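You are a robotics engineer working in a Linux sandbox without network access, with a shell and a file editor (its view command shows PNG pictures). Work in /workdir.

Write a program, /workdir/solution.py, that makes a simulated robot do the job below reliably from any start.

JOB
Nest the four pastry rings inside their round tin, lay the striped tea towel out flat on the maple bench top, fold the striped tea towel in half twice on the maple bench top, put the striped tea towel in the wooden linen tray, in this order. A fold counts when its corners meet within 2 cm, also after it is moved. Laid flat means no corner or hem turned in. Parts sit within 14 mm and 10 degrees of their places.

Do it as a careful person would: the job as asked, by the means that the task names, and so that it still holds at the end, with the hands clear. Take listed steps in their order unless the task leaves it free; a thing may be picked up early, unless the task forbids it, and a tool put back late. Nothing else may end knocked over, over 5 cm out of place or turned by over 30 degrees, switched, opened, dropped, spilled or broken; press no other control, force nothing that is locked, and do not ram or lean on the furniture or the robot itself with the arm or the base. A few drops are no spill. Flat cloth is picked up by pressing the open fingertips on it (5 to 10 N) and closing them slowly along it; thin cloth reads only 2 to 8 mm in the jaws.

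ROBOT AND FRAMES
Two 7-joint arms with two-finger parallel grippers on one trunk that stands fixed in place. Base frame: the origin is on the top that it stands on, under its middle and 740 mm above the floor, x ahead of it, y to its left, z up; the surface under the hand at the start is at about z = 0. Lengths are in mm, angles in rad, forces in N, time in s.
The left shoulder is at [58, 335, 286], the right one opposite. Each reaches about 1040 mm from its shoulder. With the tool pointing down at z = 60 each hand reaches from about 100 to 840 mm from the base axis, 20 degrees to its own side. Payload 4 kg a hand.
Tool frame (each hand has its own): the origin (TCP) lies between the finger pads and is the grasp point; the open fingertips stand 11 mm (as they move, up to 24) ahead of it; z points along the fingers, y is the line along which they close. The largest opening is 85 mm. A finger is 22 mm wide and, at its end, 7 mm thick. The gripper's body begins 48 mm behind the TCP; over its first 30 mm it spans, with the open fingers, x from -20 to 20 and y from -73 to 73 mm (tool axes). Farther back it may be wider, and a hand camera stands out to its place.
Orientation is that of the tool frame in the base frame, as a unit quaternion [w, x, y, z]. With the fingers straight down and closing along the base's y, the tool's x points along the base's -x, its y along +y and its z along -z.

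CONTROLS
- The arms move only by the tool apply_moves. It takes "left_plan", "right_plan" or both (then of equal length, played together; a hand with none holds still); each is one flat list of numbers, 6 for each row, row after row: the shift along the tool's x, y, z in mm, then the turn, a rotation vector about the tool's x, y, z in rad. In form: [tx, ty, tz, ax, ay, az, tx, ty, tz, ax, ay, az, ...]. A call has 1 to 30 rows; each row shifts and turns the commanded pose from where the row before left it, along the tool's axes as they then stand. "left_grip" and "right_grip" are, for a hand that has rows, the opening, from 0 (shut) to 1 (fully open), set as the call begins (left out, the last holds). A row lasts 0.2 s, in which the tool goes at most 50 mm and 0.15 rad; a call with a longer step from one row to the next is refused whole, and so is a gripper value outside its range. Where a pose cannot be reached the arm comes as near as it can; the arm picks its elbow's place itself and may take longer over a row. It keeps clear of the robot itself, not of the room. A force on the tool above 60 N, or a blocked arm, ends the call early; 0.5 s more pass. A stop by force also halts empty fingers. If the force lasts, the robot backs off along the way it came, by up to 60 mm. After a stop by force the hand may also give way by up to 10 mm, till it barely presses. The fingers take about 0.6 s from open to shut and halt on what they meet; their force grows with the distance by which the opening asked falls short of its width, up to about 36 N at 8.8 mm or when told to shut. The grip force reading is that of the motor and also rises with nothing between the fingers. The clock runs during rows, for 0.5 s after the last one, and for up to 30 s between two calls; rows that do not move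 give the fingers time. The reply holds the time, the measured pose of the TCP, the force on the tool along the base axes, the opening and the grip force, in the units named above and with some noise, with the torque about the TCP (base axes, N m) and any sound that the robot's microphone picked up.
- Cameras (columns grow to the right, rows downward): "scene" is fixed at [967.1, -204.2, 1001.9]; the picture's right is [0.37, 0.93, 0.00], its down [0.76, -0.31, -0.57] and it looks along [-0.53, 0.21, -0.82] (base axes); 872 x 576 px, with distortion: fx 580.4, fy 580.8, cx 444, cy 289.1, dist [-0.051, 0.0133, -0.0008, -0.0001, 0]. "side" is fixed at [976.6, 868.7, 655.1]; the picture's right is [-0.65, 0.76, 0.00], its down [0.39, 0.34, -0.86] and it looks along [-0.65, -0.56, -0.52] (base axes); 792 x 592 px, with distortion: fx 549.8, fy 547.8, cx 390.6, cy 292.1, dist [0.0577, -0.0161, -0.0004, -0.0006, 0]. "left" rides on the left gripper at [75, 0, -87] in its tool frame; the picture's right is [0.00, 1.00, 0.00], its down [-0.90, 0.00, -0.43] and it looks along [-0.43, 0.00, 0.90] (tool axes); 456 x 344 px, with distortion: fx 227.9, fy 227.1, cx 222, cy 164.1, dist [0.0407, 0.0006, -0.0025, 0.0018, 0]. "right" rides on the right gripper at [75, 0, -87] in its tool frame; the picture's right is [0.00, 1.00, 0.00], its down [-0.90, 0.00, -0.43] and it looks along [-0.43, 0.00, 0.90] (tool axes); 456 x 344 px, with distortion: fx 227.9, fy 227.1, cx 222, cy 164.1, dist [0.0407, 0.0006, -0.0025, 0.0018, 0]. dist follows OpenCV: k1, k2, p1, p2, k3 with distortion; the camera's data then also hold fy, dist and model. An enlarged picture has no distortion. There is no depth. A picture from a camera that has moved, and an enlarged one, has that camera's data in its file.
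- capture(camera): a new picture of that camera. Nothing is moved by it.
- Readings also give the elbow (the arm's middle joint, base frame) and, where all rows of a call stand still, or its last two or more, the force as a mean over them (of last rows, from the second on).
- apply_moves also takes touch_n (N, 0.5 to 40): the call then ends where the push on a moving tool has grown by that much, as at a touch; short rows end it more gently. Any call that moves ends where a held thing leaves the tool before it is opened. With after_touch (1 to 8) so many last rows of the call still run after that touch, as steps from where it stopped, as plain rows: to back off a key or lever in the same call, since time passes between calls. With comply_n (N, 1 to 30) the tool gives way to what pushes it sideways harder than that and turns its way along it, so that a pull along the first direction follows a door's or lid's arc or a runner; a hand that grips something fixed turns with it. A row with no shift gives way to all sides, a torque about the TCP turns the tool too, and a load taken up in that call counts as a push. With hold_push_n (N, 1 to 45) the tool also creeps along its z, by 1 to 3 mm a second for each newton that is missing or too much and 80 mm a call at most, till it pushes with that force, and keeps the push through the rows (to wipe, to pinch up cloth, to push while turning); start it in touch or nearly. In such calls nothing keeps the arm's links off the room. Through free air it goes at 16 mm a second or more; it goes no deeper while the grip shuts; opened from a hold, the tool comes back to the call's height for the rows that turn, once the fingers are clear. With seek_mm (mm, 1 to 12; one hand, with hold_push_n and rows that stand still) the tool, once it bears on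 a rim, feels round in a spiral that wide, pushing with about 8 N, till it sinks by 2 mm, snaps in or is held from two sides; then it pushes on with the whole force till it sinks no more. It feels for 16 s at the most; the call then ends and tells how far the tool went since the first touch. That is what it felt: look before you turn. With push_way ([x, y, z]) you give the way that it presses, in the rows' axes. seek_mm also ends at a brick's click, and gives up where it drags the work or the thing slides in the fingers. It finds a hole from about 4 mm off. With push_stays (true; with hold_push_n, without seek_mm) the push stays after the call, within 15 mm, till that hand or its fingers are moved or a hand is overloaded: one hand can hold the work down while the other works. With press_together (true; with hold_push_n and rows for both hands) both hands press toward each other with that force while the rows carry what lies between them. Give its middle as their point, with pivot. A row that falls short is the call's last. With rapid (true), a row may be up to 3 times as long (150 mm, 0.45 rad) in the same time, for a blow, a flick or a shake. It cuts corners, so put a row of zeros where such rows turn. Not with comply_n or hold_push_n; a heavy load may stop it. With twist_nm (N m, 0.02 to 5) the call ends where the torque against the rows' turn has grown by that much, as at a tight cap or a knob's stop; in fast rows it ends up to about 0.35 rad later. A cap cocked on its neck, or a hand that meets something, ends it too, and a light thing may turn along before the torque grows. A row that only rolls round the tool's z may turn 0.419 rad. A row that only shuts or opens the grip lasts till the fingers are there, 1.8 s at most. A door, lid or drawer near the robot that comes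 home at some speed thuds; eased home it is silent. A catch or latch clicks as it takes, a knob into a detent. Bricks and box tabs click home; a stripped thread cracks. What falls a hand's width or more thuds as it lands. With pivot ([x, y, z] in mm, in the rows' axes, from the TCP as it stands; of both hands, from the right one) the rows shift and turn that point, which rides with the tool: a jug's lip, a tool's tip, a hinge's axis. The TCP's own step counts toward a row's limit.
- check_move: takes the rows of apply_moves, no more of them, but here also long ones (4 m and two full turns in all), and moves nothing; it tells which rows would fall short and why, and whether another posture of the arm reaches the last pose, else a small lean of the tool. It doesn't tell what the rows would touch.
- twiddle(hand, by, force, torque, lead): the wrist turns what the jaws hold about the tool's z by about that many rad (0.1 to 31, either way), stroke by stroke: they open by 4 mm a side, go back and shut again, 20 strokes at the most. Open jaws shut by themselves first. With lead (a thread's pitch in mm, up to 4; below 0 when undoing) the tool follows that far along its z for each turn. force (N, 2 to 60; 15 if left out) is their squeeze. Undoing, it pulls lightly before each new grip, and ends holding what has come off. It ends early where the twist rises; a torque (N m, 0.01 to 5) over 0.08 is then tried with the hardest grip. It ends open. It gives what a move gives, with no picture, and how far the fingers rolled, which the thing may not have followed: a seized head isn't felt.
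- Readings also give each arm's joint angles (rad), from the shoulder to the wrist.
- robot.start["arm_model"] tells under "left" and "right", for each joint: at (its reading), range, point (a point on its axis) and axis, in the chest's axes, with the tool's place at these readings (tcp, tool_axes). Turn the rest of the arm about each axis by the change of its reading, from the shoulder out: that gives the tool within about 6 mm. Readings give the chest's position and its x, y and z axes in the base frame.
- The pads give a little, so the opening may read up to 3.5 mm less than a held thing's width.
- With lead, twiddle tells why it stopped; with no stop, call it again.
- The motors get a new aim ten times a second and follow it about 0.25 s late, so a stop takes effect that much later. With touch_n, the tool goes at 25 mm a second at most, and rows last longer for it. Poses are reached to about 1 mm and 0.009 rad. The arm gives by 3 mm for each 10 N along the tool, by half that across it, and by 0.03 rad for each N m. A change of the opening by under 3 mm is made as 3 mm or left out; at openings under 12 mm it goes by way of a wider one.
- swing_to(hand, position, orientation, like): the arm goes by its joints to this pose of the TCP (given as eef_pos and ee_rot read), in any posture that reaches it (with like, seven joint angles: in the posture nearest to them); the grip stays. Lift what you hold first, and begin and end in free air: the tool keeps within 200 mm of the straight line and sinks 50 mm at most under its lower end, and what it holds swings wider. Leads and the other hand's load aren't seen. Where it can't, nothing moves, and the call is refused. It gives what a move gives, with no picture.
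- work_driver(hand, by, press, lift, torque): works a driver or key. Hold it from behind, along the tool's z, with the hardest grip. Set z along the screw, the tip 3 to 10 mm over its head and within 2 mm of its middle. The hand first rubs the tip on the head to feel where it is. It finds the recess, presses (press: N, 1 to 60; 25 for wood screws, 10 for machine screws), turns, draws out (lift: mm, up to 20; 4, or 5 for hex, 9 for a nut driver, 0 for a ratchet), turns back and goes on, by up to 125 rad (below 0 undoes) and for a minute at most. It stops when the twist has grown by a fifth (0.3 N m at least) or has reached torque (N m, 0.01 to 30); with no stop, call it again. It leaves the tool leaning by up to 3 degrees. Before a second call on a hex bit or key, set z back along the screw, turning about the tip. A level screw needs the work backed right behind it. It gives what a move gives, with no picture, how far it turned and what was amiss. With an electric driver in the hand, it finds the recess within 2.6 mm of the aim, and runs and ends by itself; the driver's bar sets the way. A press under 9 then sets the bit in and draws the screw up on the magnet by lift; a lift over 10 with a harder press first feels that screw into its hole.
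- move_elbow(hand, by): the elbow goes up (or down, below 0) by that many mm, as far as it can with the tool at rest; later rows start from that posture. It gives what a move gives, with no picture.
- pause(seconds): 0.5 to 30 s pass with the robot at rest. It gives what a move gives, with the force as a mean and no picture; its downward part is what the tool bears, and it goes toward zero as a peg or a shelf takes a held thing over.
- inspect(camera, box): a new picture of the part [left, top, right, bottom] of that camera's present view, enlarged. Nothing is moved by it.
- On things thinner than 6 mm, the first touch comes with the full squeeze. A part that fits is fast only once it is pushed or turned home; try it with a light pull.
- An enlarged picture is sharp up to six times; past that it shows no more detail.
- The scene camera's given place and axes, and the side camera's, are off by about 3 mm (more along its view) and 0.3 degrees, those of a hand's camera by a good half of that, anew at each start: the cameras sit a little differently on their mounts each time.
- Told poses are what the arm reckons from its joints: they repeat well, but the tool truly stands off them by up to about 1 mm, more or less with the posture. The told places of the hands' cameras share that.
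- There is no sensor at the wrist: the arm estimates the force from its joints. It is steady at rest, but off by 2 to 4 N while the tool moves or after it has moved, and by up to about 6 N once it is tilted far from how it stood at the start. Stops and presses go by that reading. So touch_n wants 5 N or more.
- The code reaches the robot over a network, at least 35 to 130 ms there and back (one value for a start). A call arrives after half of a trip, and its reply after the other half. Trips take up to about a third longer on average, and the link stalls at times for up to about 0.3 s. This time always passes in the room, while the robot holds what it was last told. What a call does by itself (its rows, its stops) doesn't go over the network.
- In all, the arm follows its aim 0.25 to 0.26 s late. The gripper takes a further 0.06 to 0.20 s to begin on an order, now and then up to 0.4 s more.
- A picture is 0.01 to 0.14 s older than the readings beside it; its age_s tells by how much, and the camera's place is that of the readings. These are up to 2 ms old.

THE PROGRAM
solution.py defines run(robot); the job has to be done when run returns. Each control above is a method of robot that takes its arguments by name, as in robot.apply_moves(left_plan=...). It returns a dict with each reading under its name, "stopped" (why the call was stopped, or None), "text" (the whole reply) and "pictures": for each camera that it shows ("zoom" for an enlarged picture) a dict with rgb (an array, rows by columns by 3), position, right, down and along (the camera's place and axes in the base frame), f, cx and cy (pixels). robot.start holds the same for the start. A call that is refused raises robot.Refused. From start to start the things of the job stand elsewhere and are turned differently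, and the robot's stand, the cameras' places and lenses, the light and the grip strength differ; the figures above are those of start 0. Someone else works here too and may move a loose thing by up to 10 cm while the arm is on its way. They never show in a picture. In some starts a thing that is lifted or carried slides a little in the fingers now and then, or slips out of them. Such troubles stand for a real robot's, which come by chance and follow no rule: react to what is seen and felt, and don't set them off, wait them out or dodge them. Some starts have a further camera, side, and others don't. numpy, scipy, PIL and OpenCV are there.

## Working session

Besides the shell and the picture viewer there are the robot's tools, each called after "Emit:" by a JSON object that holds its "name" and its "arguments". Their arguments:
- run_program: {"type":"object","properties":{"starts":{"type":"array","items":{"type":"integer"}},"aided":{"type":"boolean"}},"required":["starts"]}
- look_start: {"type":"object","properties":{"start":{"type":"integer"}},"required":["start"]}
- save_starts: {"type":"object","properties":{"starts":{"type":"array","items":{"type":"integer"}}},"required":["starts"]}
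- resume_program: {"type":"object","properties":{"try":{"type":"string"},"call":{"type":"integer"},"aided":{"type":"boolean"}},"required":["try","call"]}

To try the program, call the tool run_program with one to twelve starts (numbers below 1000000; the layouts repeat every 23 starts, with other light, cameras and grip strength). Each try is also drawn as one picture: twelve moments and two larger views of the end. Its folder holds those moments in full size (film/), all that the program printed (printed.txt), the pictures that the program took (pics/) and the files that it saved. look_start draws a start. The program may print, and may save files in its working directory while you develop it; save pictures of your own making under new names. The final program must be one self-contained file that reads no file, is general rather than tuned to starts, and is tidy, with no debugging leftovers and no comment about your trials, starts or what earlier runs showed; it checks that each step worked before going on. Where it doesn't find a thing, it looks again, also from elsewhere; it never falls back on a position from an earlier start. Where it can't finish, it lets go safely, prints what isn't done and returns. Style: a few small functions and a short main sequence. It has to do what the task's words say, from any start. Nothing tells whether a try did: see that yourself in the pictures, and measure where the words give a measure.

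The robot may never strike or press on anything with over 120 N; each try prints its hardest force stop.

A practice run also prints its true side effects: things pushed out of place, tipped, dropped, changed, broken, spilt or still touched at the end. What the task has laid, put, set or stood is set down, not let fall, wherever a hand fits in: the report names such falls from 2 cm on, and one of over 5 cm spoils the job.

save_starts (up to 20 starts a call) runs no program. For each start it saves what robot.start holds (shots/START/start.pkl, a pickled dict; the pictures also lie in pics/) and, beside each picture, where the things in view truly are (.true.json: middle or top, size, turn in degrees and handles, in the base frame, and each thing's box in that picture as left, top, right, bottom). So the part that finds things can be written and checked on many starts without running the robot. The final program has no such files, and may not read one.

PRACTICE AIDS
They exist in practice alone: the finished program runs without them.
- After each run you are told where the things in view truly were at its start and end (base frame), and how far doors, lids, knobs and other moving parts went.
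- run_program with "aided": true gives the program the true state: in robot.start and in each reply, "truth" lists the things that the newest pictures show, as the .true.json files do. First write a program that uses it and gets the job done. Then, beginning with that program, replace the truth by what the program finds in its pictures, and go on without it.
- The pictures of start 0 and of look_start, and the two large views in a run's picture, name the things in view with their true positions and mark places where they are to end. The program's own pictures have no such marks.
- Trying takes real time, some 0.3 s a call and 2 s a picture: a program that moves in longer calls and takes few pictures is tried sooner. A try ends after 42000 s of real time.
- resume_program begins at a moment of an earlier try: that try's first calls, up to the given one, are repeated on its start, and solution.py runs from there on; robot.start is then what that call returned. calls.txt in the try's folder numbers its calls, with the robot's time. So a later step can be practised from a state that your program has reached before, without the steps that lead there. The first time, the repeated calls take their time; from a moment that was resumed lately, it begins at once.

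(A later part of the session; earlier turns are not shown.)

```bash
cd /workdir; cat src/27_cloth.py src/45_tray.py src/50_towel.py src/80_main.py src/90_debug.py dev/q1.py mk.sh
```

```text
Cloth = namedtuple("Cloth", "plan mask outline")
Sheet = namedtuple("Sheet", "corners hems missing")  # from the far left corner and the left hem on, anticlockwise


def find_cloth(picture, z):
    plan = Plan([picture], (110, -620), (BENCH_FRONT, 560), z, 1.5)
    mask = towel_mask(plan)
    if mask.sum() * plan.step ** 2 < 4000:
        return None
    contour = max(cv2.findContours(mask.astype(np.uint8), cv2.RETR_EXTERNAL, cv2.CHAIN_APPROX_NONE)[0], key=len)[:, 0]
    return Cloth(plan, mask, plan.points[contour[:, 1], contour[:, 0]])


def cloth_area(cloth):
    return cloth.mask.sum() * cloth.plan.step ** 2


def cloth_near(cloth, at, radius):
    points = cloth.plan.points[cloth.mask]
    return points[norm(points - at) < radius]


def cloth_tip(cloth, score):
    """The outline's point with the highest score, and the direction from it into the cloth."""
    tip = cloth.outline[np.argmax(score)]
    return tip, unit(cloth_near(cloth, tip, 60).mean(0) - tip)


def free_corner(cloth):
    """The point of a heap that sticks out farthest and is most like a square corner."""
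    filled = cv2.filter2D(cloth.mask.astype(np.float32), -1, disc(30 / cloth.plan.step).astype(np.float32))
    share = cloth.plan.read(filled, cloth.outline) / disc(30 / cloth.plan.step).sum()
    return cloth_tip(cloth, norm(cloth.outline - cloth.plan.points[cloth.mask].mean(0)) - 300 * np.abs(share - 0.25))


def hem_line(outline, a, b, first, last):
    """A point on, and the direction of, the outline along the given stretch of the way from a to b."""
    along, aside = ((outline - a) @ np.array([unit(b - a), across(unit(b - a))]).T).T
    points = outline[(along > first) & (along < last) & (np.abs(aside) < 50)]
    if len(points) < 8:
        return a, unit(b - a)
    line = cv2.fitLine(points.astype(np.float32), cv2.DIST_L1, 0, 0.01, 0.01).ravel().astype(float)
    return line[2:], line[:2]


def crossing(one, other):
    return one[0] + one[1] * ((other[0] - one[0]) @ across(other[1])) / (one[1] @ across(other[1]) + 1e-9)


def fit_sheet(cloth):
    """Cloth as a four-sided sheet: where its hems would meet, their middles, and how much of each corner is missing."""
    outline = cloth.outline
    angle = (np.radians(cv2.minAreaRect(outline.astype(np.float32))[2]) + np.pi / 4) % (np.pi / 2) - np.pi / 4
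    corners = [outline[np.argmax(outline @ heading(angle + np.pi / 4 + k * np.pi / 2))] for k in range(4)]
    for _ in range(2):
        corners = [crossing(*(hem_line(outline, a, b, 25, 0.45 * norm(b - a)) for b in (corners[k - 1], corners[k - 3])))
                   for k, a in enumerate(corners)]
    hems = [crossing(hem_line(outline, a, b, 0.35 * norm(b - a), 0.65 * norm(b - a)), ((a + b) / 2, across(unit(b - a))))
            for a, b in zip(corners, corners[1:] + corners)]
    return Sheet(np.array(corners), np.array(hems), np.array([norm(outline - corner).min() for corner in corners]))


def side_lengths(sheet):
    return norm(sheet.corners - sheet.hems) + norm(np.roll(sheet.corners, -1, 0) - sheet.hems)


def stripe_direction(cloth, at, radius):
    """The way the stripes run around a place."""
    blue = cv2.GaussianBlur(cloth.plan.masks["blue"].astype(np.float32), (0, 0), 2)
    slopes = np.stack(np.gradient(blue), -1)[norm(cloth.plan.points - at) < radius]
    return np.linalg.eigh(slopes.T @ slopes)[1][:, 0]


# ---------------------------------------------------------------- the tray

TRAY_WALL = 8
ROOM = (TOWEL_LONG / 2 + 38, TOWEL_LONG / 2 + 22)  # wanted from the flat towel's middle to the tray and to the board


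def look_down(bot, hand, at, distance, size, others=()):
    """A picture of a stretch of the bench from above, with the other hands named taken out of the way."""
    tips = tips_of(view_pose(at_height(at, 0), distance, -np.pi))
    bot.rise([hand, *others], TRAVEL_HEIGHT)
    ways = {other: [Pose(PARKED[other], downward(easy_yaw(other, PARKED[other])))] for other in others}
    bot.follow({**ways, hand: [fingertips(hand, tips, tips[2], -np.pi)]}, grips={hand: MAX_OPENING}, rest=1)
    return bot.look(hand, at_height(rect_outline(Rect(np.asarray(at, float)[:2], 0, size)), 10))


def measure_wooden(bot, hand, finder, places):
    """The tray or the board, by a hand's camera."""
    for place in places:
        found = finder([look_down(bot, hand, place, 520, (460, 560))])
        if found:
            return found
    raise Trouble("the tray or the board is nowhere to be seen")


def measure_tray(bot):
    tray = measure_wooden(bot, "right", find_tray, [(380, -290), (380, -150), (420, -420)])
    return tray._replace(angle=(tray.angle + np.pi / 2) % np.pi - np.pi / 2)


def slide_tray(bot, tray, shift):
    """Take the tray by the middle of its left wall and slide it over the bench."""
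    wall = tray.at + rect_axes(tray)[1] * (TRAY_SIZE[1] - TRAY_WALL) / 2
    yaw = tray.angle - np.pi
    bot.move("right", *(fingertips("right", wall, z, yaw, 30) for z in (90, TRAY_HEIGHT + 6)), grip=30)
    if bot.feel("right", -20 * UP, 5):
        raise Trouble("the fingers met the tray's rim")
    bot.grip({"right": 0})
    held = TRAY_WALL - 4 < bot.opening("right") < TRAY_WALL + 3
    if held:
        bot.shift({"right": at_height(shift, 0)}, 12)
    bot.grip({"right": 24})
    bot.rise(["right"], TRAVEL_HEIGHT)
    if not held:
        raise Trouble("the fingers did not get hold of the tray")


def side_toward_towel(rect, sign):
    outline = rect_outline(rect)
    return sign * np.max(sign * outline[outline[:, 0] > BENCH_FRONT - TOWEL_SHORT - 30, 1])


class Bench:
    """The free stretch of the bench between the tray and the board, and how far the tray was slid to widen it."""

    def __init__(self, bot):
        self.bot, self.slid, self.middle = bot, np.zeros(2), 0.0

    def move_tray(self, tray, shift):
        slide_tray(self.bot, tray, shift)
        moved = measure_tray(self.bot)
        self.slid = self.slid + (shift if norm(moved.at - tray.at - shift) > 25 else moved.at - tray.at)
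        return moved

    def make_room(self):
        board = measure_wooden(self.bot, "left", find_board, [(420, 440), (420, 300), (420, 560)])
        tray, high = measure_tray(self.bot), side_toward_towel(board, -1) - ROOM[1]
        lack = side_toward_towel(tray, 1) + ROOM[0] - high
        if lack > 8:
            tray = self.move_tray(tray, np.array([max(135 - rect_corners(tray)[:, 0].min(), 0), -lack]))
        self.middle = (side_toward_towel(tray, 1) + ROOM[0] + high) / 2

    def restore(self):
        for _ in range(3):
            if norm(self.slid) < 10:
                return
            with suppress(Trouble):
                self.move_tray(measure_tray(self.bot), -self.slid)
        raise Trouble("the tray is not back in its place")


# ---------------------------------------------------------------- handling cloth

SIDE = {"left": 1, "right": -1}
PINCH_OPENING, CORNER_INSET = 56, 42
CLOTH_READS = (0.8, 7)  # the openings between which the fingers hold cloth


def press(bot, spots, opening, force):
    """Set the open fingertips on the cloth and press; spots give each hand's place and yaw."""
    bot.follow({hand: [fingertips(hand, at, z, yaw, opening) for z in (80, 12)] for hand, (at, yaw) in spots.items()},
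               grips=dict.fromkeys(spots, opening))
    bot.grip(dict.fromkeys(spots, opening), 6, hold_push_n=force)


def squeeze(bot, hands):
    """Take the pressure off the fingertips and shut them on what lies between; gives the hands that hold nothing."""
    bot.shift(dict.fromkeys(hands, 5 * UP))
    bot.grip(dict.fromkeys(hands, 0))
    for _ in range(2):
        loose = [hand for hand in hands if bot.opening(hand) > CLOTH_READS[1] or not bot.holds(hand)]
        if loose:
            bot.grip({hand: bot.opening(hand) + 5 for hand in loose})
            bot.grip(dict.fromkeys(loose, 0))
    bot.shift(dict.fromkeys(hands, 20 * UP))
    return [hand for hand in hands if not bot.holds(hand)]


def pinch(bot, spots, opening=PINCH_OPENING, force=8):
    """Push up a ridge between the fingers and take it; gives the hands that hold nothing."""
    press(bot, spots, opening, force)
    for step in np.linspace(opening, 9, 6)[1:]:
        bot.grip(dict.fromkeys(spots, step), hold_push_n=force)
    return squeeze(bot, list(spots))


def pinch_corners(bot, corners, inset=CORNER_INSET):
    """Take corners, each given with its direction into the cloth; the fingers close along that."""
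    for wider, force in ((0, 8), (6, 10)):
        empty = pinch(bot, {hand: (tip + (inset + wider) * inward, bearing(inward) - SIDE[hand] * np.pi / 2)
                            for hand, (tip, inward) in corners.items()}, PINCH_OPENING + wider, force)
        corners = {hand: corners[hand] for hand in empty}
        if not corners:
            return
    raise Trouble("the fingers did not get hold of a corner of the towel")


def carry(bot, hold, way, step=48, rest=0):
    """Move hands as one through places, heights and turns; the hold gives each hand's offset and yaw."""
    bot.follow({hand: [fingertips(hand, at + rotated(offset, turn), z, yaw + turn) for at, z, turn in way]
                for hand, (offset, yaw) in hold.items()}, step, rest=rest)
    if not all(map(bot.holds, hold)):
        raise Trouble("the towel slipped out of the fingers")


def release(bot, hands, opening=40):
    bot.grip(dict.fromkeys(hands, opening))
    bot.shift(dict.fromkeys(hands, 70 * UP), 25)


def abreast(span, splay=0.0):
    """The hold of hands side by side, turned so that the cloth leads off forward (splay above 0) or backward."""
    return {hand: (np.array([0, SIDE[hand] * span / 2]), -np.pi + SIDE[hand] * splay) for hand in HANDS}


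def stretch(bot, at, z, splay, least, most):
    """Draw the hands apart until the cloth between them is taut; gives their span."""
    def span():
        return norm(tips_of(bot.pose("left")) - tips_of(bot.pose("right")))

    carry(bot, abreast(min(span() - 10, least), splay), [(at, z, 0)])
    stopped = bot.shift({hand: [0, SIDE[hand] * (most - span()) / 2, 0] for hand in HANDS}, 3.5, touch_n=6)
    if stopped and "as much as was asked" not in stopped:
        raise Trouble(stopped)
    return span() - 6


def see_towel(bot, hand, at, distance=480, size=(400, 640), z=2, others=None):
    """The towel from above; the view widens and moves on if it isn't there."""
    others = [other for other in HANDS if other != hand] if others is None else others
    for aside in (0, 150, -150):
        cloth = find_cloth(look_down(bot, hand, np.add(at, (0, aside)), distance, size, others), z)
        if cloth:
            return cloth
        distance, size = 520, (500, 800)
    raise Trouble("the towel is nowhere to be seen")


# ---------------------------------------------------------------- spreading the towel

FLAT_X = BENCH_FRONT - 10 - TOWEL_SHORT / 2  # the middle of the flat towel


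def take_diagonal(bot, cloth, y):
    """Let the towel hang from a corner, trail it over the bench and take its tail, which is the opposite corner."""
    pinch_corners(bot, {"left": free_corner(cloth)})
    hold, end = {"left": (np.zeros(2), -np.pi)}, np.array([390, y + 210])
    carry(bot, hold, [((420, y + 50), 330, 0), ((410, y - 130), 560, 0)], rest=3)
    carry(bot, hold, [((400, y + 30), 400, 0), (end, 216, 0)], rest=1)
    cloth = see_towel(bot, "right", (410, y - 110), 300, (260, 300), others=())
    tip, inward = cloth_tip(cloth, norm(cloth.outline - end))
    pinch_corners(bot, {"right": (tip, unit(inward + unit(end - tip)))}, CORNER_INSET - 4)


def take_long_hem(bot, y):
    """Lay the towel down as two flaps behind its diagonal, and move the right hand on to the upper flap's corner."""
    span = stretch(bot, (330, y - 10), 320, 0, 380, 490) - 14
    carry(bot, abreast(span), [((240, y - 10), 320, 0)], rest=4)
    carry(bot, abreast(span), [((x, y - 10), z, 0) for x, z in ((280, 240), (430, 120), (530, 50))], 35)
    carry(bot, {"right": abreast(span)["right"]}, [((530, y + 10), 25, 0)])
    release(bot, ["right"])
    cloth = see_towel(bot, "right", (370, y - 70), 400, (340, 400), others=())
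    tip, inward = cloth_tip(cloth, cloth.outline @ unit([-1, -0.35]))
    if abs(stripe_direction(cloth, tip + 150 * inward, 60) @ rotated(inward, np.pi / 4)) < 0.8:
        raise Trouble("the towel's flaps lie the wrong way round")
    pinch_corners(bot, {"right": (tip, inward)})


def lay_inward(bot, y):
    """Draw the towel in over the bench's edge and set the held corners down with their tips pointing away from it."""
    hold = abreast(stretch(bot, (420, y), 330, np.pi / 4, 350, 430), np.pi / 4)
    end = np.array([FLAT_X - TOWEL_SHORT / 2 + 28, y])
    carry(bot, hold, [((620, y), 320, 0)], rest=2)
    carry(bot, hold, [((610, y), 180, 0), ((450, y), 60, 0), (end, 48, 0)], 35)
    axes = {hand: leaning(V['tilt'] * at_height(across(unit([1, -SIDE[hand]])), 0), yaw) for hand, (_, yaw) in hold.items()}
    bot.follow({hand: [Pose(at_height(end + hold[hand][0] * k + [dx, 0], z) - tip_length(0) * axes[hand][:, 2], axes[hand])
                       for z, k, dx in ((48, 1, 0), (12, 1 - V['back'] / 200, V['back']))] for hand in HANDS}, 15)
    release(bot, HANDS, 30)


def lay_outward(bot, y):
    """Draw the towel outward until the held corners hang free beyond the bench's edge."""
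    hold = abreast(stretch(bot, (420, y), 330, -np.pi / 4, 350, 430), -np.pi / 4)
    carry(bot, hold, [((235, y), 350, 0)], rest=3)
    carry(bot, hold, [((x, y), z, 0) for x, z in ((260, 285), (420, 140), (540, 50), (BENCH_FRONT + 25, 8))], 35)
    release(bot, HANDS)


def corner_of(sheet, k):
    corner = sheet.corners[k]
    return corner, unit(unit(sheet.hems[k] - corner) + unit(sheet.hems[k - 1] - corner))


def draw_into_place(bot, sheet, y):
    """Press on the sheet near its near corners and slide it to its place, smoothing it sideways."""
    near, along = sheet.corners[1:3].mean(0), unit(sheet.corners[1] - sheet.corners[2])
    offsets = {hand: np.array([32, SIDE[hand] * 165]) for hand in HANDS}
    turn = bearing(along) - np.pi / 2
    press(bot, {hand: (near + rotated(offset, turn), turn - np.pi) for hand, offset in offsets.items()}, 40, 4)
    goal = np.array([FLAT_X - TOWEL_SHORT / 2, y])
    bot.send(bot.route({hand: [fingertips(hand, goal + offset + [0, SIDE[hand] * 8], tips_of(bot.pose(hand), 40)[2], -np.pi, 40)]
                        for hand, offset in offsets.items()}, 8), hold_push_n=4)


def lies_flat(sheet):
    lack = np.array([TOWEL_SHORT, TOWEL_LONG] * 2) - side_lengths(sheet)
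    return sheet.missing.max() < 8 and np.abs(lack).max() < 14


def spread_towel(bot, y):
    """Gives the towel once it lies flat in its place."""
    placed = False
    for _ in range(10):
        cloth = see_towel(bot, "left", (FLAT_X, y))
        sheet = fit_sheet(cloth)
        if cloth_area(cloth) < 0.7 * TOWEL_LONG * TOWEL_SHORT:
            take_diagonal(bot, cloth, y)
            take_long_hem(bot, y)
            lay_inward(bot, y)
            placed = False
        elif sheet.corners[:, 0].max() > BENCH_FRONT - 3 and not placed:
            draw_into_place(bot, sheet, y)
            placed = True
        elif lies_flat(sheet):
            return sheet
        else:
            pinch_corners(bot, {"left": corner_of(sheet, 0), "right": corner_of(sheet, 3)})
            lay_outward(bot, y)
            placed = False
    raise Trouble("the towel would not lie flat")


# ---------------------------------------------------------------- folding the towel

def hold_along(a, b):
    """The middle between the left hand at a and the right one at b, and their hold on a ridge that joins them."""
    yaw = bearing(a - b) - np.pi
    return (a + b) / 2, {"left": ((a - b) / 2, yaw), "right": ((b - a) / 2, yaw)}


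def spots_of(middle, hold):
    return {hand: (middle + offset, yaw) for hand, (offset, yaw) in hold.items()}


def lay_doubled(bot, hold, length, ridge, way, turn, floor=0, run_up=35):
    """Lower cloth that hangs doubled from a ridge, drawing it along until the ridge is at its place."""
    start = ridge - way * (length + run_up)
    carry(bot, hold, [(start, floor + length + 20, turn)], 35, rest=4)
    carry(bot, hold, [(start + 10 * way, floor + length, turn), (ridge - 25 * way, floor + 22, turn),
                      (ridge, floor + 8, turn)], 25)
    release(bot, hold, 30)


def smooth_out(bot, hands):
    """Press a ridge flat again by opening the fingers on it."""
    bot.shift(dict.fromkeys(hands, -20 * UP))
    for opening in (10, 30, PINCH_OPENING):
        bot.grip(dict.fromkeys(hands, opening), 2, hold_push_n=4)


def fold(bot, sheet, first, insets, length, middle, way):
    """Pinch up the line between the middles of two hems, lift it and lay the hanging halves down one on the other."""
    for wider in (0, 8, 16):
        a, b = sheet.hems[first], sheet.hems[first - 2]
        at, hold = hold_along(a + insets[0] * unit(b - a), b + insets[1] * unit(a - b))
        if not pinch(bot, spots_of(at, hold), PINCH_OPENING + wider):
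            turn = bearing(across(way) * np.sign(across(way) @ (a - b))) - bearing(a - b)
            carry(bot, hold, [(at, length * 0.7, 0)], 30)
            lay_doubled(bot, hold, length, middle + way * (length / 2 - 10), way, turn)
            return
        smooth_out(bot, HANDS)
        sheet = fit_sheet(see_towel(bot, "left", at))
    raise Trouble("the fingers did not get hold of the towel's middle")


def fold_towel(bot, sheet, y):
    """Fold the flat towel across its length, then across its width; gives it as it lies then."""
    middle = np.array([FLAT_X, np.clip(80, y - 100, y + 100)])
    fold(bot, sheet, 3, (16, 16), TOWEL_LONG / 2, middle, np.array([0.0, 1.0]))
    sheet = fit_sheet(see_towel(bot, "left", middle, 480, (400, 340), 5))
    fold(bot, sheet, 0, (20, 18), TOWEL_SHORT / 2, middle, np.array([-1.0, 0.0]))
    return fit_sheet(see_towel(bot, "left", middle, 330, (270, 340), 7))


# ---------------------------------------------------------------- the towel into the tray

def take_crease(bot, spots, inward):
    """Close on the folded edge, with the inner finger resting on the towel."""
    opening, outside = V['crease'][:2]
    if len(spots) == 1: bot.park(["left"])
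    press(bot, {hand: (at + (opening / 2 - outside) * inward, yaw) for hand, (at, yaw) in spots.items()}, opening, V['crease'][2])
    steps = np.linspace(opening, 13, 5)
    for a, b in zip(steps, steps[1:]):
        bot.shift(dict.fromkeys(spots, at_height(inward * (a - b) / 2 * V['crease'][3], 0)), grips=dict.fromkeys(spots, b), hold_push_n=V['crease'][2])
    if squeeze(bot, list(spots)):
        raise Trouble("the fingers did not get hold of the folded towel")


def crease_hold(sheet):
    a, b = sheet.corners[1], sheet.corners[2]
    inward = across(unit(b - a))
    at, hold = hold_along(a + 22 * unit(b - a), b + 22 * unit(a - b))
    if V['one']:
        hold = {"right": (np.zeros(2), hold["right"][1])}
    return at, hold, inward


def put_in_tray(bot, sheet, tray):
    at, hold, inward = crease_hold(sheet)
    take_crease(bot, spots_of(at, hold), inward)
    length, way = TOWEL_SHORT / 2, rect_axes(tray)[1]
    turn = tray.angle - bearing(sheet.corners[1] - sheet.corners[2])
    ridge, high = tray.at + way * (length / 2 - 12), length + TRAY_HEIGHT + 25
    start = ridge - way * (length + 12)
    carry(bot, hold, [(at + 40 * inward, length * 0.7, 0)] + [(at + (start - at) * t + (1 - t) * 60 * inward, high, turn * t) for t in (0, 0.25, 0.5, 0.75, 1)], 35)
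    lay_doubled(bot, hold, length, ridge, way, turn, TRAY_FLOOR, 12)
def let_go(bot):
    """Set down whatever the left hand holds, and raise it."""
    if bot.holds("left"):
        with suppress(Trouble):
            bot.feel("left", -bot.pose("left").at[2] * UP, 3)
    bot.grip({"left": bot.opening("left") + 12})
    bot.rise(["left"], TRAVEL_HEIGHT)


def run(robot):
    bot = Bot(robot)
    bot.calibrate()
    bot.park(HANDS)
    nest_rings(bot)


# ================= development only
import builtins, functools, pickle, time, traceback
_log = open('log.txt', 'w'); _S = {'n': 0, 'pics': []}
def _fmt(v):
    if isinstance(v, Round): return f"R({np.round(v.at,1).tolist()} t{np.degrees(tilt(v.axis)):.0f})"
    if isinstance(v, Pose): return f"P({np.round(v.at).tolist()})"
    if isinstance(v, Rect): return f"Rect({np.round(v.at).tolist()} {np.degrees(v.angle):.1f} {np.round(v.size).tolist()})"
    if isinstance(v, np.ndarray): return str(np.round(v, 1).tolist()) if v.size < 17 else f'arr{v.shape}'
    if isinstance(v, dict): return 'pic' if 'rgb' in v else '{' + ','.join(f'{k}:{_fmt(x)}' for k, x in v.items()) + '}'
    if isinstance(v, (list, tuple)): return '[' + ','.join(map(_fmt, v[:8])) + ']'
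    if isinstance(v, (float, np.floating)): return f'{v:.2f}'
    if isinstance(v, (Bot, Plan)): return ''
    return str(v)
def log(*a): builtins.print(f"[{_S['n']}|{_S.get('t',0):.0f}]", *map(_fmt, a), file=_log, flush=True)
def print(*a): log("PRINT", *a)
def _truth(name):
    for o in _S.get('truth', []):
        if name in o['name'] and 'centre' in o:
            if 'own_corners' in o: return {k: v for k, v in o.items() if k not in ('box', 'name', 'corners', 'centre')}
            return o['centre'], o['tilt']
class _Spy:
    def __init__(s, r):
        s.r = r; s.start = r.start; s.Refused = r.Refused
        if len(s.start.get('pictures') or {}) < 3:
            reps = {c: r.capture(camera=c) for c in ('left', 'right', 'scene')}
            s.start = dict(r.start if 'left_eef_pos' in r.start else r.pause(seconds=0.5), pictures={c: p['pictures'][c] for c, p in reps.items()}, truth=reps['scene'].get('truth'))
    def __getattr__(s, name):
        def call(**kw):
            rep = getattr(s.r, name)(**kw); _S['n'] += 1
            if 't' in rep: _S['t'] = rep['t']
            if rep.get('truth'): _S['truth'] = rep['truth']
            extra = [l for l in rep['text'].split('\n') if not l.startswith(('left_', 'right_', 'chest', 't:', 'left joints', 'right joints'))]
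            if name == 'apply_moves':
                log('   mv', *[f"{h[0]}{np.round(rep[h+'_eef_pos']).astype(int).tolist()} F{np.round(rep[h+'_ft_force']).astype(int).tolist()} w{rep[h+'_grip_width']}/{rep[h+'_grasp_force']}" for h in HANDS if h + '_plan' in kw], len(kw.get('left_plan', kw.get('right_plan'))) // 6, *extra)
            elif name not in ('capture', 'inspect'): log('   ', name, *extra)
            return rep
        return call
def _trace(name, truth=None):
    f = globals().get(name)
    if f is None: return
    @functools.wraps(f)
    def g(*a, **k):
        if truth is None: log('>', name, *a)
        try: r = f(*a, **k)
        except Trouble as e: log('! ', name, str(e)); raise
        if truth is not None or r is not None: log('<', name, r, *([] if not truth else ['TRUE', _truth(truth(a))]))
        return r
    globals()[name] = g
_look = Bot.look
def _look2(s, camera, around=None):
    p = _look(s, camera, around)
    pickle.dump(dict(p, clear=p['clear'].astype(np.uint8), camera=camera, truth=_S.get('truth')), open(f"p{_S['n']:03d}.pkl", 'wb')); return p
Bot.look = _look2
for _n in ('survey_rings', 'level_tin', 'stand_up', 'nest_ring', 'let_go', 'set_down'): _trace(_n)
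_trace('fit_tin', lambda a: 'round tin'); _trace('fit_ring', lambda a: a[1] + ' pastry'); _trace('ring_in_tin', lambda a: a[2] + ' pastry'); _trace('mount_error', 0); _trace('slid_down', 0); _trace('fit_level_tin', lambda a: 'round tin'); _trace('lower_into_tin')
_run = run
def run(robot):
    t0 = time.time()
    try: _run(_Spy(robot))
    except Exception: log(traceback.format_exc()); builtins.print(traceback.format_exc().strip().split('\n')[-1][:120])
    log('real', time.time() - t0)

V = {}
def tt():
    t = _truth('tea towel'); return np.array(t['own_corners']), t
_find_cloth = find_cloth
def find_cloth(picture, z):
    cl = _find_cloth(picture, z)
    try:
        c, t = tt(); s = fit_sheet(cl)
        gap = max(norm(a - b) for a in c for b in c)
        log('SEEN', f"open {t['lies_open']} top {t['top_z']:.0f} area {cloth_area(cl) / TOWEL_LONG / TOWEL_SHORT:.2f} miss {s.missing.round().astype(int).tolist()} len {side_lengths(s).round().astype(int).tolist()} pairs {norm(c[0] - c[1]):.0f},{norm(c[2] - c[3]):.0f} all {gap:.0f}".replace(', ', ','),
            'T', str(c.astype(int).tolist()).replace(' ', ''), 'S', str(s.corners.round().astype(int).tolist()).replace(' ', ''))
    except Exception as e: log('SEEN ?', repr(e))
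    return cl
_squeeze = squeeze
def squeeze(bot, hands):
    w = [bot.opening(h) for h in hands]; r = _squeeze(bot, hands)
    log('PINCH', *[f"{h[0]}{a:.0f}>{bot.opening(h)}/{bot.readings[h + '_grasp_force']:.0f}" for h, a in zip(hands, w)]); return r
_lay_doubled = lay_doubled
def lay_doubled(bot, hold, length, ridge, way, turn, floor=0, run_up=35):
    carry(bot, hold, [(ridge - way * (length + run_up), floor + length + 20, turn)], 35, rest=4)
    bot.look("scene", ball(at_height(ridge - way * (length + 35), length / 2), 220)); c, t = tt(); log('HANG', str(c.astype(int).tolist()).replace(' ', ''))
    _lay_doubled(bot, hold, length, ridge, way, turn, floor, run_up)
for _n in ('take_diagonal', 'take_long_hem', 'lay_inward', 'lay_outward', 'draw_into_place', 'fold', 'put_in_tray', 'slide_tray', 'stretch', 'take_crease'): _trace(_n)
_trace('measure_wooden', lambda a: 'linen tray' if a[1] == 'right' else 'drying')
CREASES = [(44, 10, 5, 0), (44, 10, 5, 1), (56, 10, 5, 1), (44, 10, 2, 0.5)]
def put_down(bot, y):
    hands = [h for h in HANDS if bot.holds(h)]
    if hands:
        mid = np.mean([bot.pose(h).at[:2] for h in hands], 0)
        bot.follow({h: [fingertips(h, (420, y) + (bot.pose(h).at[:2] - mid) * 0.9, z, lean_and_yaw(h, bot.pose(h))[1]) for z in (max(tips_of(bot.pose(h))[2], 60), 40)] for h in hands}, 30)
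        release(bot, hands)
def _run(robot):
    bot = Bot(robot); bot.calibrate(); bot.park(HANDS)
    k = int(abs(sum(robot.start['pictures']['scene']['position'])) * 10)
    V.update(tilt=(0.5, 0.25)[k % 2], back=(0, 14)[k % 2], one=k // 2 % 2); V.update(V.pop('force', {})); log('gap', V)
    if not V.get('mock'): nest_rings(bot)
    log('STAGE rings')
    bench = Bench(bot); bench.make_room(); y = bench.middle; log('STAGE room', y)
    for _ in range(3):
        try: sheet = spread_towel(bot, y); break
        except Trouble as e: print(e); put_down(bot, y)
    else: return
    log('STAGE flat')
    sheet = fold_towel(bot, sheet, y); log('STAGE folded')
    middle = np.array([FLAT_X, np.clip(80, y - 100, y + 100)])
    for i in range(3):
        V['crease'] = CREASES[(k // 4 + i) % 4]; log('STAGE crease', V['crease'])
        if i == 2: break
        at, hold, inward = crease_hold(sheet)
        try:
            take_crease(bot, spots_of(at, hold), inward)
            carry(bot, hold, [(at + 40 * inward, 115, 0)], 30)
            lay_doubled(bot, hold, TOWEL_SHORT / 2, middle - [72, 0], np.array([-1., 0]), np.pi / 2 - bearing(sheet.corners[1] - sheet.corners[2]))
        except Trouble as e: print(e); release(bot, hold)
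        sheet = fit_sheet(see_towel(bot, "left", middle, 330, (270, 340), 7))
    tray = measure_tray(bot)
    put_in_tray(bot, sheet, tray)
    see_towel(bot, "right", tray.at, 400, (340, 340), 12); log('STAGE tray', tray)
    bench.restore(); bot.park(HANDS)
#!/bin/bash
cd /workdir; if [ "$1" = final ]; then cat src/[1-8]*.py > solution.py; else cat src/[1-9]*.py $1 > solution.py; fi; python3 -m py_compile solution.py; date
```

```bash
cd /workdir; cat src/40_rings.py
```

```text
# ---------------------------------------------------------------- the rings

RingScene = namedtuple("RingScene", "tin rings towel board")

RING_ZONE = Rect(np.array([400.0, 410.0]), 0, (400, 600))
RING_VIEWS = [((420, 480), -np.pi), ((400, 280), -np.pi), ((380, 420), -np.pi / 2)]
RING_GRIP_DEPTH = 12
LEVEL = 0.14  # a round thing that seems to lean less than this stands level


def ring_pictures(bot):
    """Pictures of the rings' side of the bench, each from somewhere else."""
    outline = at_height(rect_outline(RING_ZONE), 20)
    bot.park(["left"])
    yield bot.look("scene", outline)
    for middle, yaw in RING_VIEWS:
        bot.move("left", view_pose(at_height(middle, 20), 450, yaw))
        yield bot.look("left", outline)


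def survey_rings(bot, wanted):
    """Rough places of the tin and the rings, from further views while one that is wanted is missing."""
    tin, board, rings, towel = None, None, {}, np.zeros((0, 2))
    for picture in ring_pictures(bot):
        plan = Plan([picture], *rect_corners(RING_ZONE)[[2, 0]], 20, 1.5)
        tin = find_tin(plan) if tin is None else tin
        board = board or find_board([picture])
        cloth = towel_mask(plan, tin)
        towel = np.concatenate([towel, plan.points[::3, ::3][cloth[::3, ::3]]])
        seen = {colour: find_ring(plan, colour, cloth) for colour in RINGS}
        rings = {**{colour: at for colour, at in seen.items() if at is not None}, **rings}
        if tin is not None and board and wanted in rings:
            return RingScene(tin, rings, towel, board)
    raise Trouble(f"the tin, the board or the {wanted} ring is nowhere to be seen")


def aligned(scene, tin):
    """The survey, shifted so that its tin lies where a close look has found it."""
    shift = tin.at[:2] - scene.tin
    if norm(shift) > 35:
        raise Trouble("the tin is not where it was")
    return RingScene(scene.tin + shift, {colour: at + shift for colour, at in scene.rings.items()},
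                     scene.towel + shift, scene.board._replace(at=scene.board.at + shift))


def obstacles(scene, without):
    """Points on all that a hand must keep clear of."""
    points = [at_height(scene.towel, z) for z in (5, 20)]
    things = {"tin": (scene.tin, TIN_DIAMETER, (24,)), **{c: (at, RINGS[c], (24, 38)) for c, at in scene.rings.items()}}
    for name, (at, diameter, heights) in things.items():
        if name != without:
            points += [circle(at_height(at, z), UP, diameter / 2, 36) for z in heights]
    return np.concatenate(points)


def top_grasp(top, axis, diameter, yaw, depth=RING_GRIP_DEPTH):
    """The pose that takes a round thing across its upper end."""
    return Pose(top + axis * (tip_length(diameter) - depth), turn_onto(UP, axis) @ downward(yaw))


def best_yaw(top, axis, diameter, avoid):
    """The yaw that leaves the open fingers most room."""
    middle, opening = easy_yaw("left", top), min(diameter + 18, MAX_OPENING)
    return max(middle + np.linspace(-np.pi / 2, np.pi / 2, 25), key=lambda yaw: min(
        clearance(top_grasp(top, axis, diameter, yaw), opening, avoid), 25) - abs(yaw - middle))


def two_views(bot, at, yaw, opening, finder):
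    """Close pictures of a thing, from straight above and from where the hand stands over it, and its rough place."""
    axes, pictures = downward(yaw), []
    for back, z, radius in ((55, TRAVEL_HEIGHT + 40, 75), (0, TRAVEL_HEIGHT, 55)):
        bot.move("left", Pose(at_height(at, z) - back * axes[:, 0], axes), grip=opening, rest=1)
        pictures.append(bot.look("left", ball(at_height(at, 22), radius)))
        at = finder(Plan(pictures, at - 70, at + 70, 22, 1.0))
        if at is None:
            raise Trouble("a thing is not where it was")
    return pictures, at


def measure_tin(bot, at):
    """The tin, and how many rings, from the smallest on, stand in it."""
    pictures, at = two_views(bot, at, easy_yaw("left", at), MAX_OPENING, find_tin)
    heights = (BOARD_HEIGHT + TIN_HEIGHT, TIN_HEIGHT)
    for tin in filter(None, (fit_level_tin(pictures[0], at_height(at, z)) for z in heights)):
        nested = len(list(takewhile(lambda colour: ring_in_tin(pictures, tin, colour), RINGS)))
        if nested:
            return tin, nested
    tin = fit_tin(pictures, Round(at_height(at, 22), UP))
    if tin is None:
        raise Trouble("the tin's rim is not clearly seen")
    if tilt(tin.axis) < LEVEL:
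        tin = Round(at_height(tin.at, min(heights, key=lambda z: abs(z - tin.at[2]))), UP)
    return tin, 0


def measure_ring(bot, scene, colour):
    """A ring, and the scene with the towel as it is seen from straight above that ring."""
    at = scene.rings[colour]
    yaw = best_yaw(at_height(at, 34), UP, RINGS[colour], obstacles(scene, colour))
    pictures, at = two_views(bot, at, yaw, RINGS[colour] + 18, lambda plan: find_ring(plan, colour, towel_mask(plan)))
    ring = fit_ring(pictures, colour, ring_guesses(at))
    if ring is None:
        raise Trouble(f"the {colour} ring is not clearly seen")
    if tilt(ring.axis) < LEVEL:
        ring = Round(ring_top(ring) - UP * RING_HEIGHT / 2, UP)
    plan = Plan(pictures[:1], at - 80, at + 80, 22, 3.0)
    cloth = towel_mask(plan, scene.tin) & (norm(plan.points - ring.at[:2]) > RINGS[colour] / 2 + 2)
    return ring, scene._replace(towel=plan.points[cloth])


def take(bot, grasp, diameter, lift):
    """Close the left hand on a round thing and lift it; the last stretch in is felt."""
    inward = grasp.axes[:, 2]
    bot.move("left", Pose(at_height(grasp.at - 45 * inward, TRAVEL_HEIGHT), grasp.axes), shifted(grasp, -45 * inward),
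             shifted(grasp, -20 * inward), grip=min(diameter + 18, MAX_OPENING))
    if bot.feel("left", grasp.at - bot.pose("left").at, 5) and norm(bot.pose("left").at - grasp.at) > 4:
        raise Trouble("the fingers met something on the way in")
    bot.grip({"left": diameter - 7})
    bot.move("left", shifted(bot.pose("left"), lift * UP), step=25)
    if not diameter - 5.5 < bot.opening("left") < diameter + 1.5:
        raise Trouble("the fingers did not get hold")


def set_down(bot, drop, diameter):
    """Lower what the left hand holds by about this much, until it stands, and draw the hand away."""
    goal = bot.pose("left").at[2] - drop
    touched = drop > 5 and bot.feel("left", (3 - drop) * UP, 4)
    if touched and bot.pose("left").at[2] > goal + 7:
        bot.move("left", shifted(bot.pose("left"), 12 * UP))
        return False
    if not touched:
        bot.feel("left", (goal - 4 - bot.pose("left").at[2]) * UP, 1.2)
    bot.grip({"left": diameter + 10})
    pose = bot.pose("left")
    bot.move("left", shifted(pose, -25 * pose.axes[:, 2]), shifted(pose, -25 * pose.axes[:, 2] + 40 * UP), step=30)
    return True


def level_tin(bot, scene, tin):
    """Set a tin that hangs off the board's edge a little further onto the board."""
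    avoid = obstacles(scene, "tin")
    yaw = best_yaw(tin.at, tin.axis, TIN_DIAMETER, np.concatenate([avoid, board_points(scene.board)]))
    grasp = top_grasp(tin.at, tin.axis, TIN_DIAMETER, yaw, 8)
    spots = np.concatenate([circle(at_height(tin.at, BOARD_HEIGHT + TIN_HEIGHT), UP, r, 24) for r in (24, 30, 36)])
    spot = max(spots, key=lambda spot: min(
        -outside_by(scene.board, spot), 4 * (norm(avoid[:, :2] - spot[:2]).min() - TIN_DIAMETER / 2),
        4 * clearance(top_grasp(spot, UP, TIN_DIAMETER, yaw, 8), MAX_OPENING, avoid)))
    take(bot, grasp, TIN_DIAMETER, 16)
    bot.move("left", shifted(top_grasp(spot, UP, TIN_DIAMETER, yaw, 8), 10 * UP), step=20)
    if not set_down(bot, 10, TIN_DIAMETER):
        raise Trouble("the tin met something on its way down")


def board_points(board):
    grid = np.array(list(product(*(np.linspace(-side / 2, side / 2, side // 8) for side in board.size))))
    return at_height(board.at + grid @ rect_axes(board), BOARD_HEIGHT)


def slanted_grasp(middle, diameter, yaw, pitch):
    axes = downward(yaw, pitch)
    return Pose(middle - axes[:, 2] * (tip_length(diameter) - 3), axes)


def first_reachable(bot, poses, purpose):
    for pose in poses[:25]:
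        rows = as_rows([bot.pose("left")] + between("left", bot.pose("left"), pose, 6))
        if "short" not in bot.robot.check_move(left_plan=rows)["text"]:
            return pose
    raise Trouble("there is no room to " + purpose)


def free_spots(scene, colour, near):
    """Where the middle of a ring would be on level spots with room around them, the nearest first."""
    radius, others = RINGS[colour] / 2, obstacles(scene, colour)[:, :2]
    spots = sorted((near[:2] + offset for offset in product(range(-160, 161, 20), repeat=2)),
                   key=lambda spot: norm(spot - near[:2]))
    return [at_height(spot, RING_HEIGHT / 2 + BOARD_HEIGHT * (outside_by(scene.board, spot) < 0)) for spot in spots
            if abs(outside_by(scene.board, spot)) > radius + 15 and norm(others - spot).min() > radius + 25
            and 310 < spot[0] < 520 and spot[1] < scene.board.at[1] + 130]


def stand_up(bot, scene, colour, ring):
    """Take a ring that lies on its side across its middle, turn it a quarter turn and stand it on a free spot."""
    diameter, pitch, others = RINGS[colour], 0.6, obstacles(scene, colour)
    avoid = np.concatenate([others, board_points(scene.board)])
    grasps = [slanted_grasp(ring.at, diameter, bearing(side * ring.axis), -pitch) for side in (1, -1)]
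    grasp = first_reachable(bot, sorted(grasps, key=lambda pose: -clearance(pose, diameter + 18, avoid)),
                            f"take the {colour} ring")
    places = [slanted_grasp(spot, diameter, easy_yaw("left", spot) + turn, np.pi / 2 - pitch)
              for spot in free_spots(scene, colour, ring.at)[:12:2] for turn in (0, -0.7, 0.7, -1.4, 1.4)]
    place = first_reachable(bot, [pose for pose in places if clearance(pose, diameter + 10, avoid) > 5
                                  and clearance(pose, diameter + 10, others) > 15], f"stand the {colour} ring up")
    take(bot, grasp, diameter, 44)
    bot.move("left", shifted(place, 42 * UP), shifted(place, 10 * UP), step=30)
    if not set_down(bot, 10, diameter):
        raise Trouble(f"the {colour} ring met something on its way down")


def tin_from_above(bot, tin, colour):
    """With the left camera over the tin: the tin, and what this ring has to go around, as they are now."""
    picture, place = bot.look("left", ball(tin.at, 50)), list(RINGS).index(colour)
    tin = fit_level_tin(picture, tin.at)
    inner = ring_in_tin([picture], tin, list(RINGS)[place - 1]) if tin and place else tin
    if inner is None:
        raise Trouble("the tin is not where it was")
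    return tin, inner


def lower_into_tin(bot, colour, in_hand, tin):
    """Lower the held ring around the smaller ones, draw them with it to the tin's middle and set it down."""
    axes, gap, overlap = downward(easy_yaw("left", tin.at)), 8, 10
    hover = tin.at + (TIN_FLOOR - TIN_HEIGHT + 1.5 * RING_HEIGHT + gap) * UP
    beside = hover - 66 * axes[:, 0]
    bot.move("left", Pose(beside - axes @ in_hand, axes), rest=1)
    tin, inner = tin_from_above(bot, tin, colour)
    held = Round(bot.pose("left").at + axes @ in_hand, UP)
    slid = slid_down(bot.look("left", ball(held.at, RINGS[colour] / 2 + 22)), colour, held)
    above = Pose(at_height(inner.at, hover[2] + slid) - axes @ in_hand, axes)
    bot.move("left", Pose(beside + slid * UP - axes @ in_hand, axes), above, step=30, rest=1)
    bot.move("left", above)
    if not bot.feel("left", -(gap + overlap) * UP, 3):
        bot.move("left", shifted(above, at_height(tin.at - inner.at, -gap - overlap)), step=3)
        if set_down(bot, RING_HEIGHT - overlap, RINGS[colour]):
            return True
    bot.move("left", Pose(at_height(bot.pose("left").at, above.at[2]), axes), step=15)
    return False


def nest_ring(bot, scene, colour, ring, tin):
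    """Carry a standing ring to the tin, low, and put it in; if it does not go in, take it to a free spot."""
    yaw = best_yaw(ring_top(ring), ring.axis, RINGS[colour], obstacles(scene, colour))
    grasp = top_grasp(ring_top(ring), ring.axis, RINGS[colour], yaw)
    in_hand, carry = (ring.at - grasp.at) @ grasp.axes, BOARD_HEIGHT + 1.5 * RING_HEIGHT + 10
    take(bot, grasp, RINGS[colour], carry - ring.at[2])
    try:
        if not any(lower_into_tin(bot, colour, in_hand, tin) for _ in range(2)):
            raise Trouble(f"the {colour} ring does not go down into the tin")
    except Trouble:
        for spot in free_spots(scene, colour, ring.at)[:bot.holds("left")]:
            bot.move("left", Pose(at_height(spot, carry + in_hand[2]), downward(easy_yaw("left", spot))))
        raise


def next_ring_step(bot, count):
    """Level the tin, stand the next ring up or nest it, whichever is due; gives how many rings should be nested."""
    colour = list(RINGS)[min(count, len(RINGS) - 1)]
    scene = survey_rings(bot, colour)
    tin, nested = measure_tin(bot, scene.tin)
    if nested == len(RINGS):
        return None
    if nested != count:
        return nested
    scene = aligned(scene, tin)
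    if tilt(tin.axis) > LEVEL:
        level_tin(bot, scene, tin)
        return count
    ring, scene = measure_ring(bot, scene, colour)
    if tilt(ring.axis) > 0.8:
        stand_up(bot, scene, colour, ring)
        return count
    nest_ring(bot, scene, colour, ring, tin)
    return count + 1


def nest_rings(bot):
    count = 0
    for _ in range(16):
        try:
            count = next_ring_step(bot, count)
        except Trouble as trouble:
            print("Trying again:", trouble)
            let_go(bot)
        if count is None:
            return
    raise Trouble("the rings would not all go into the tin")
```

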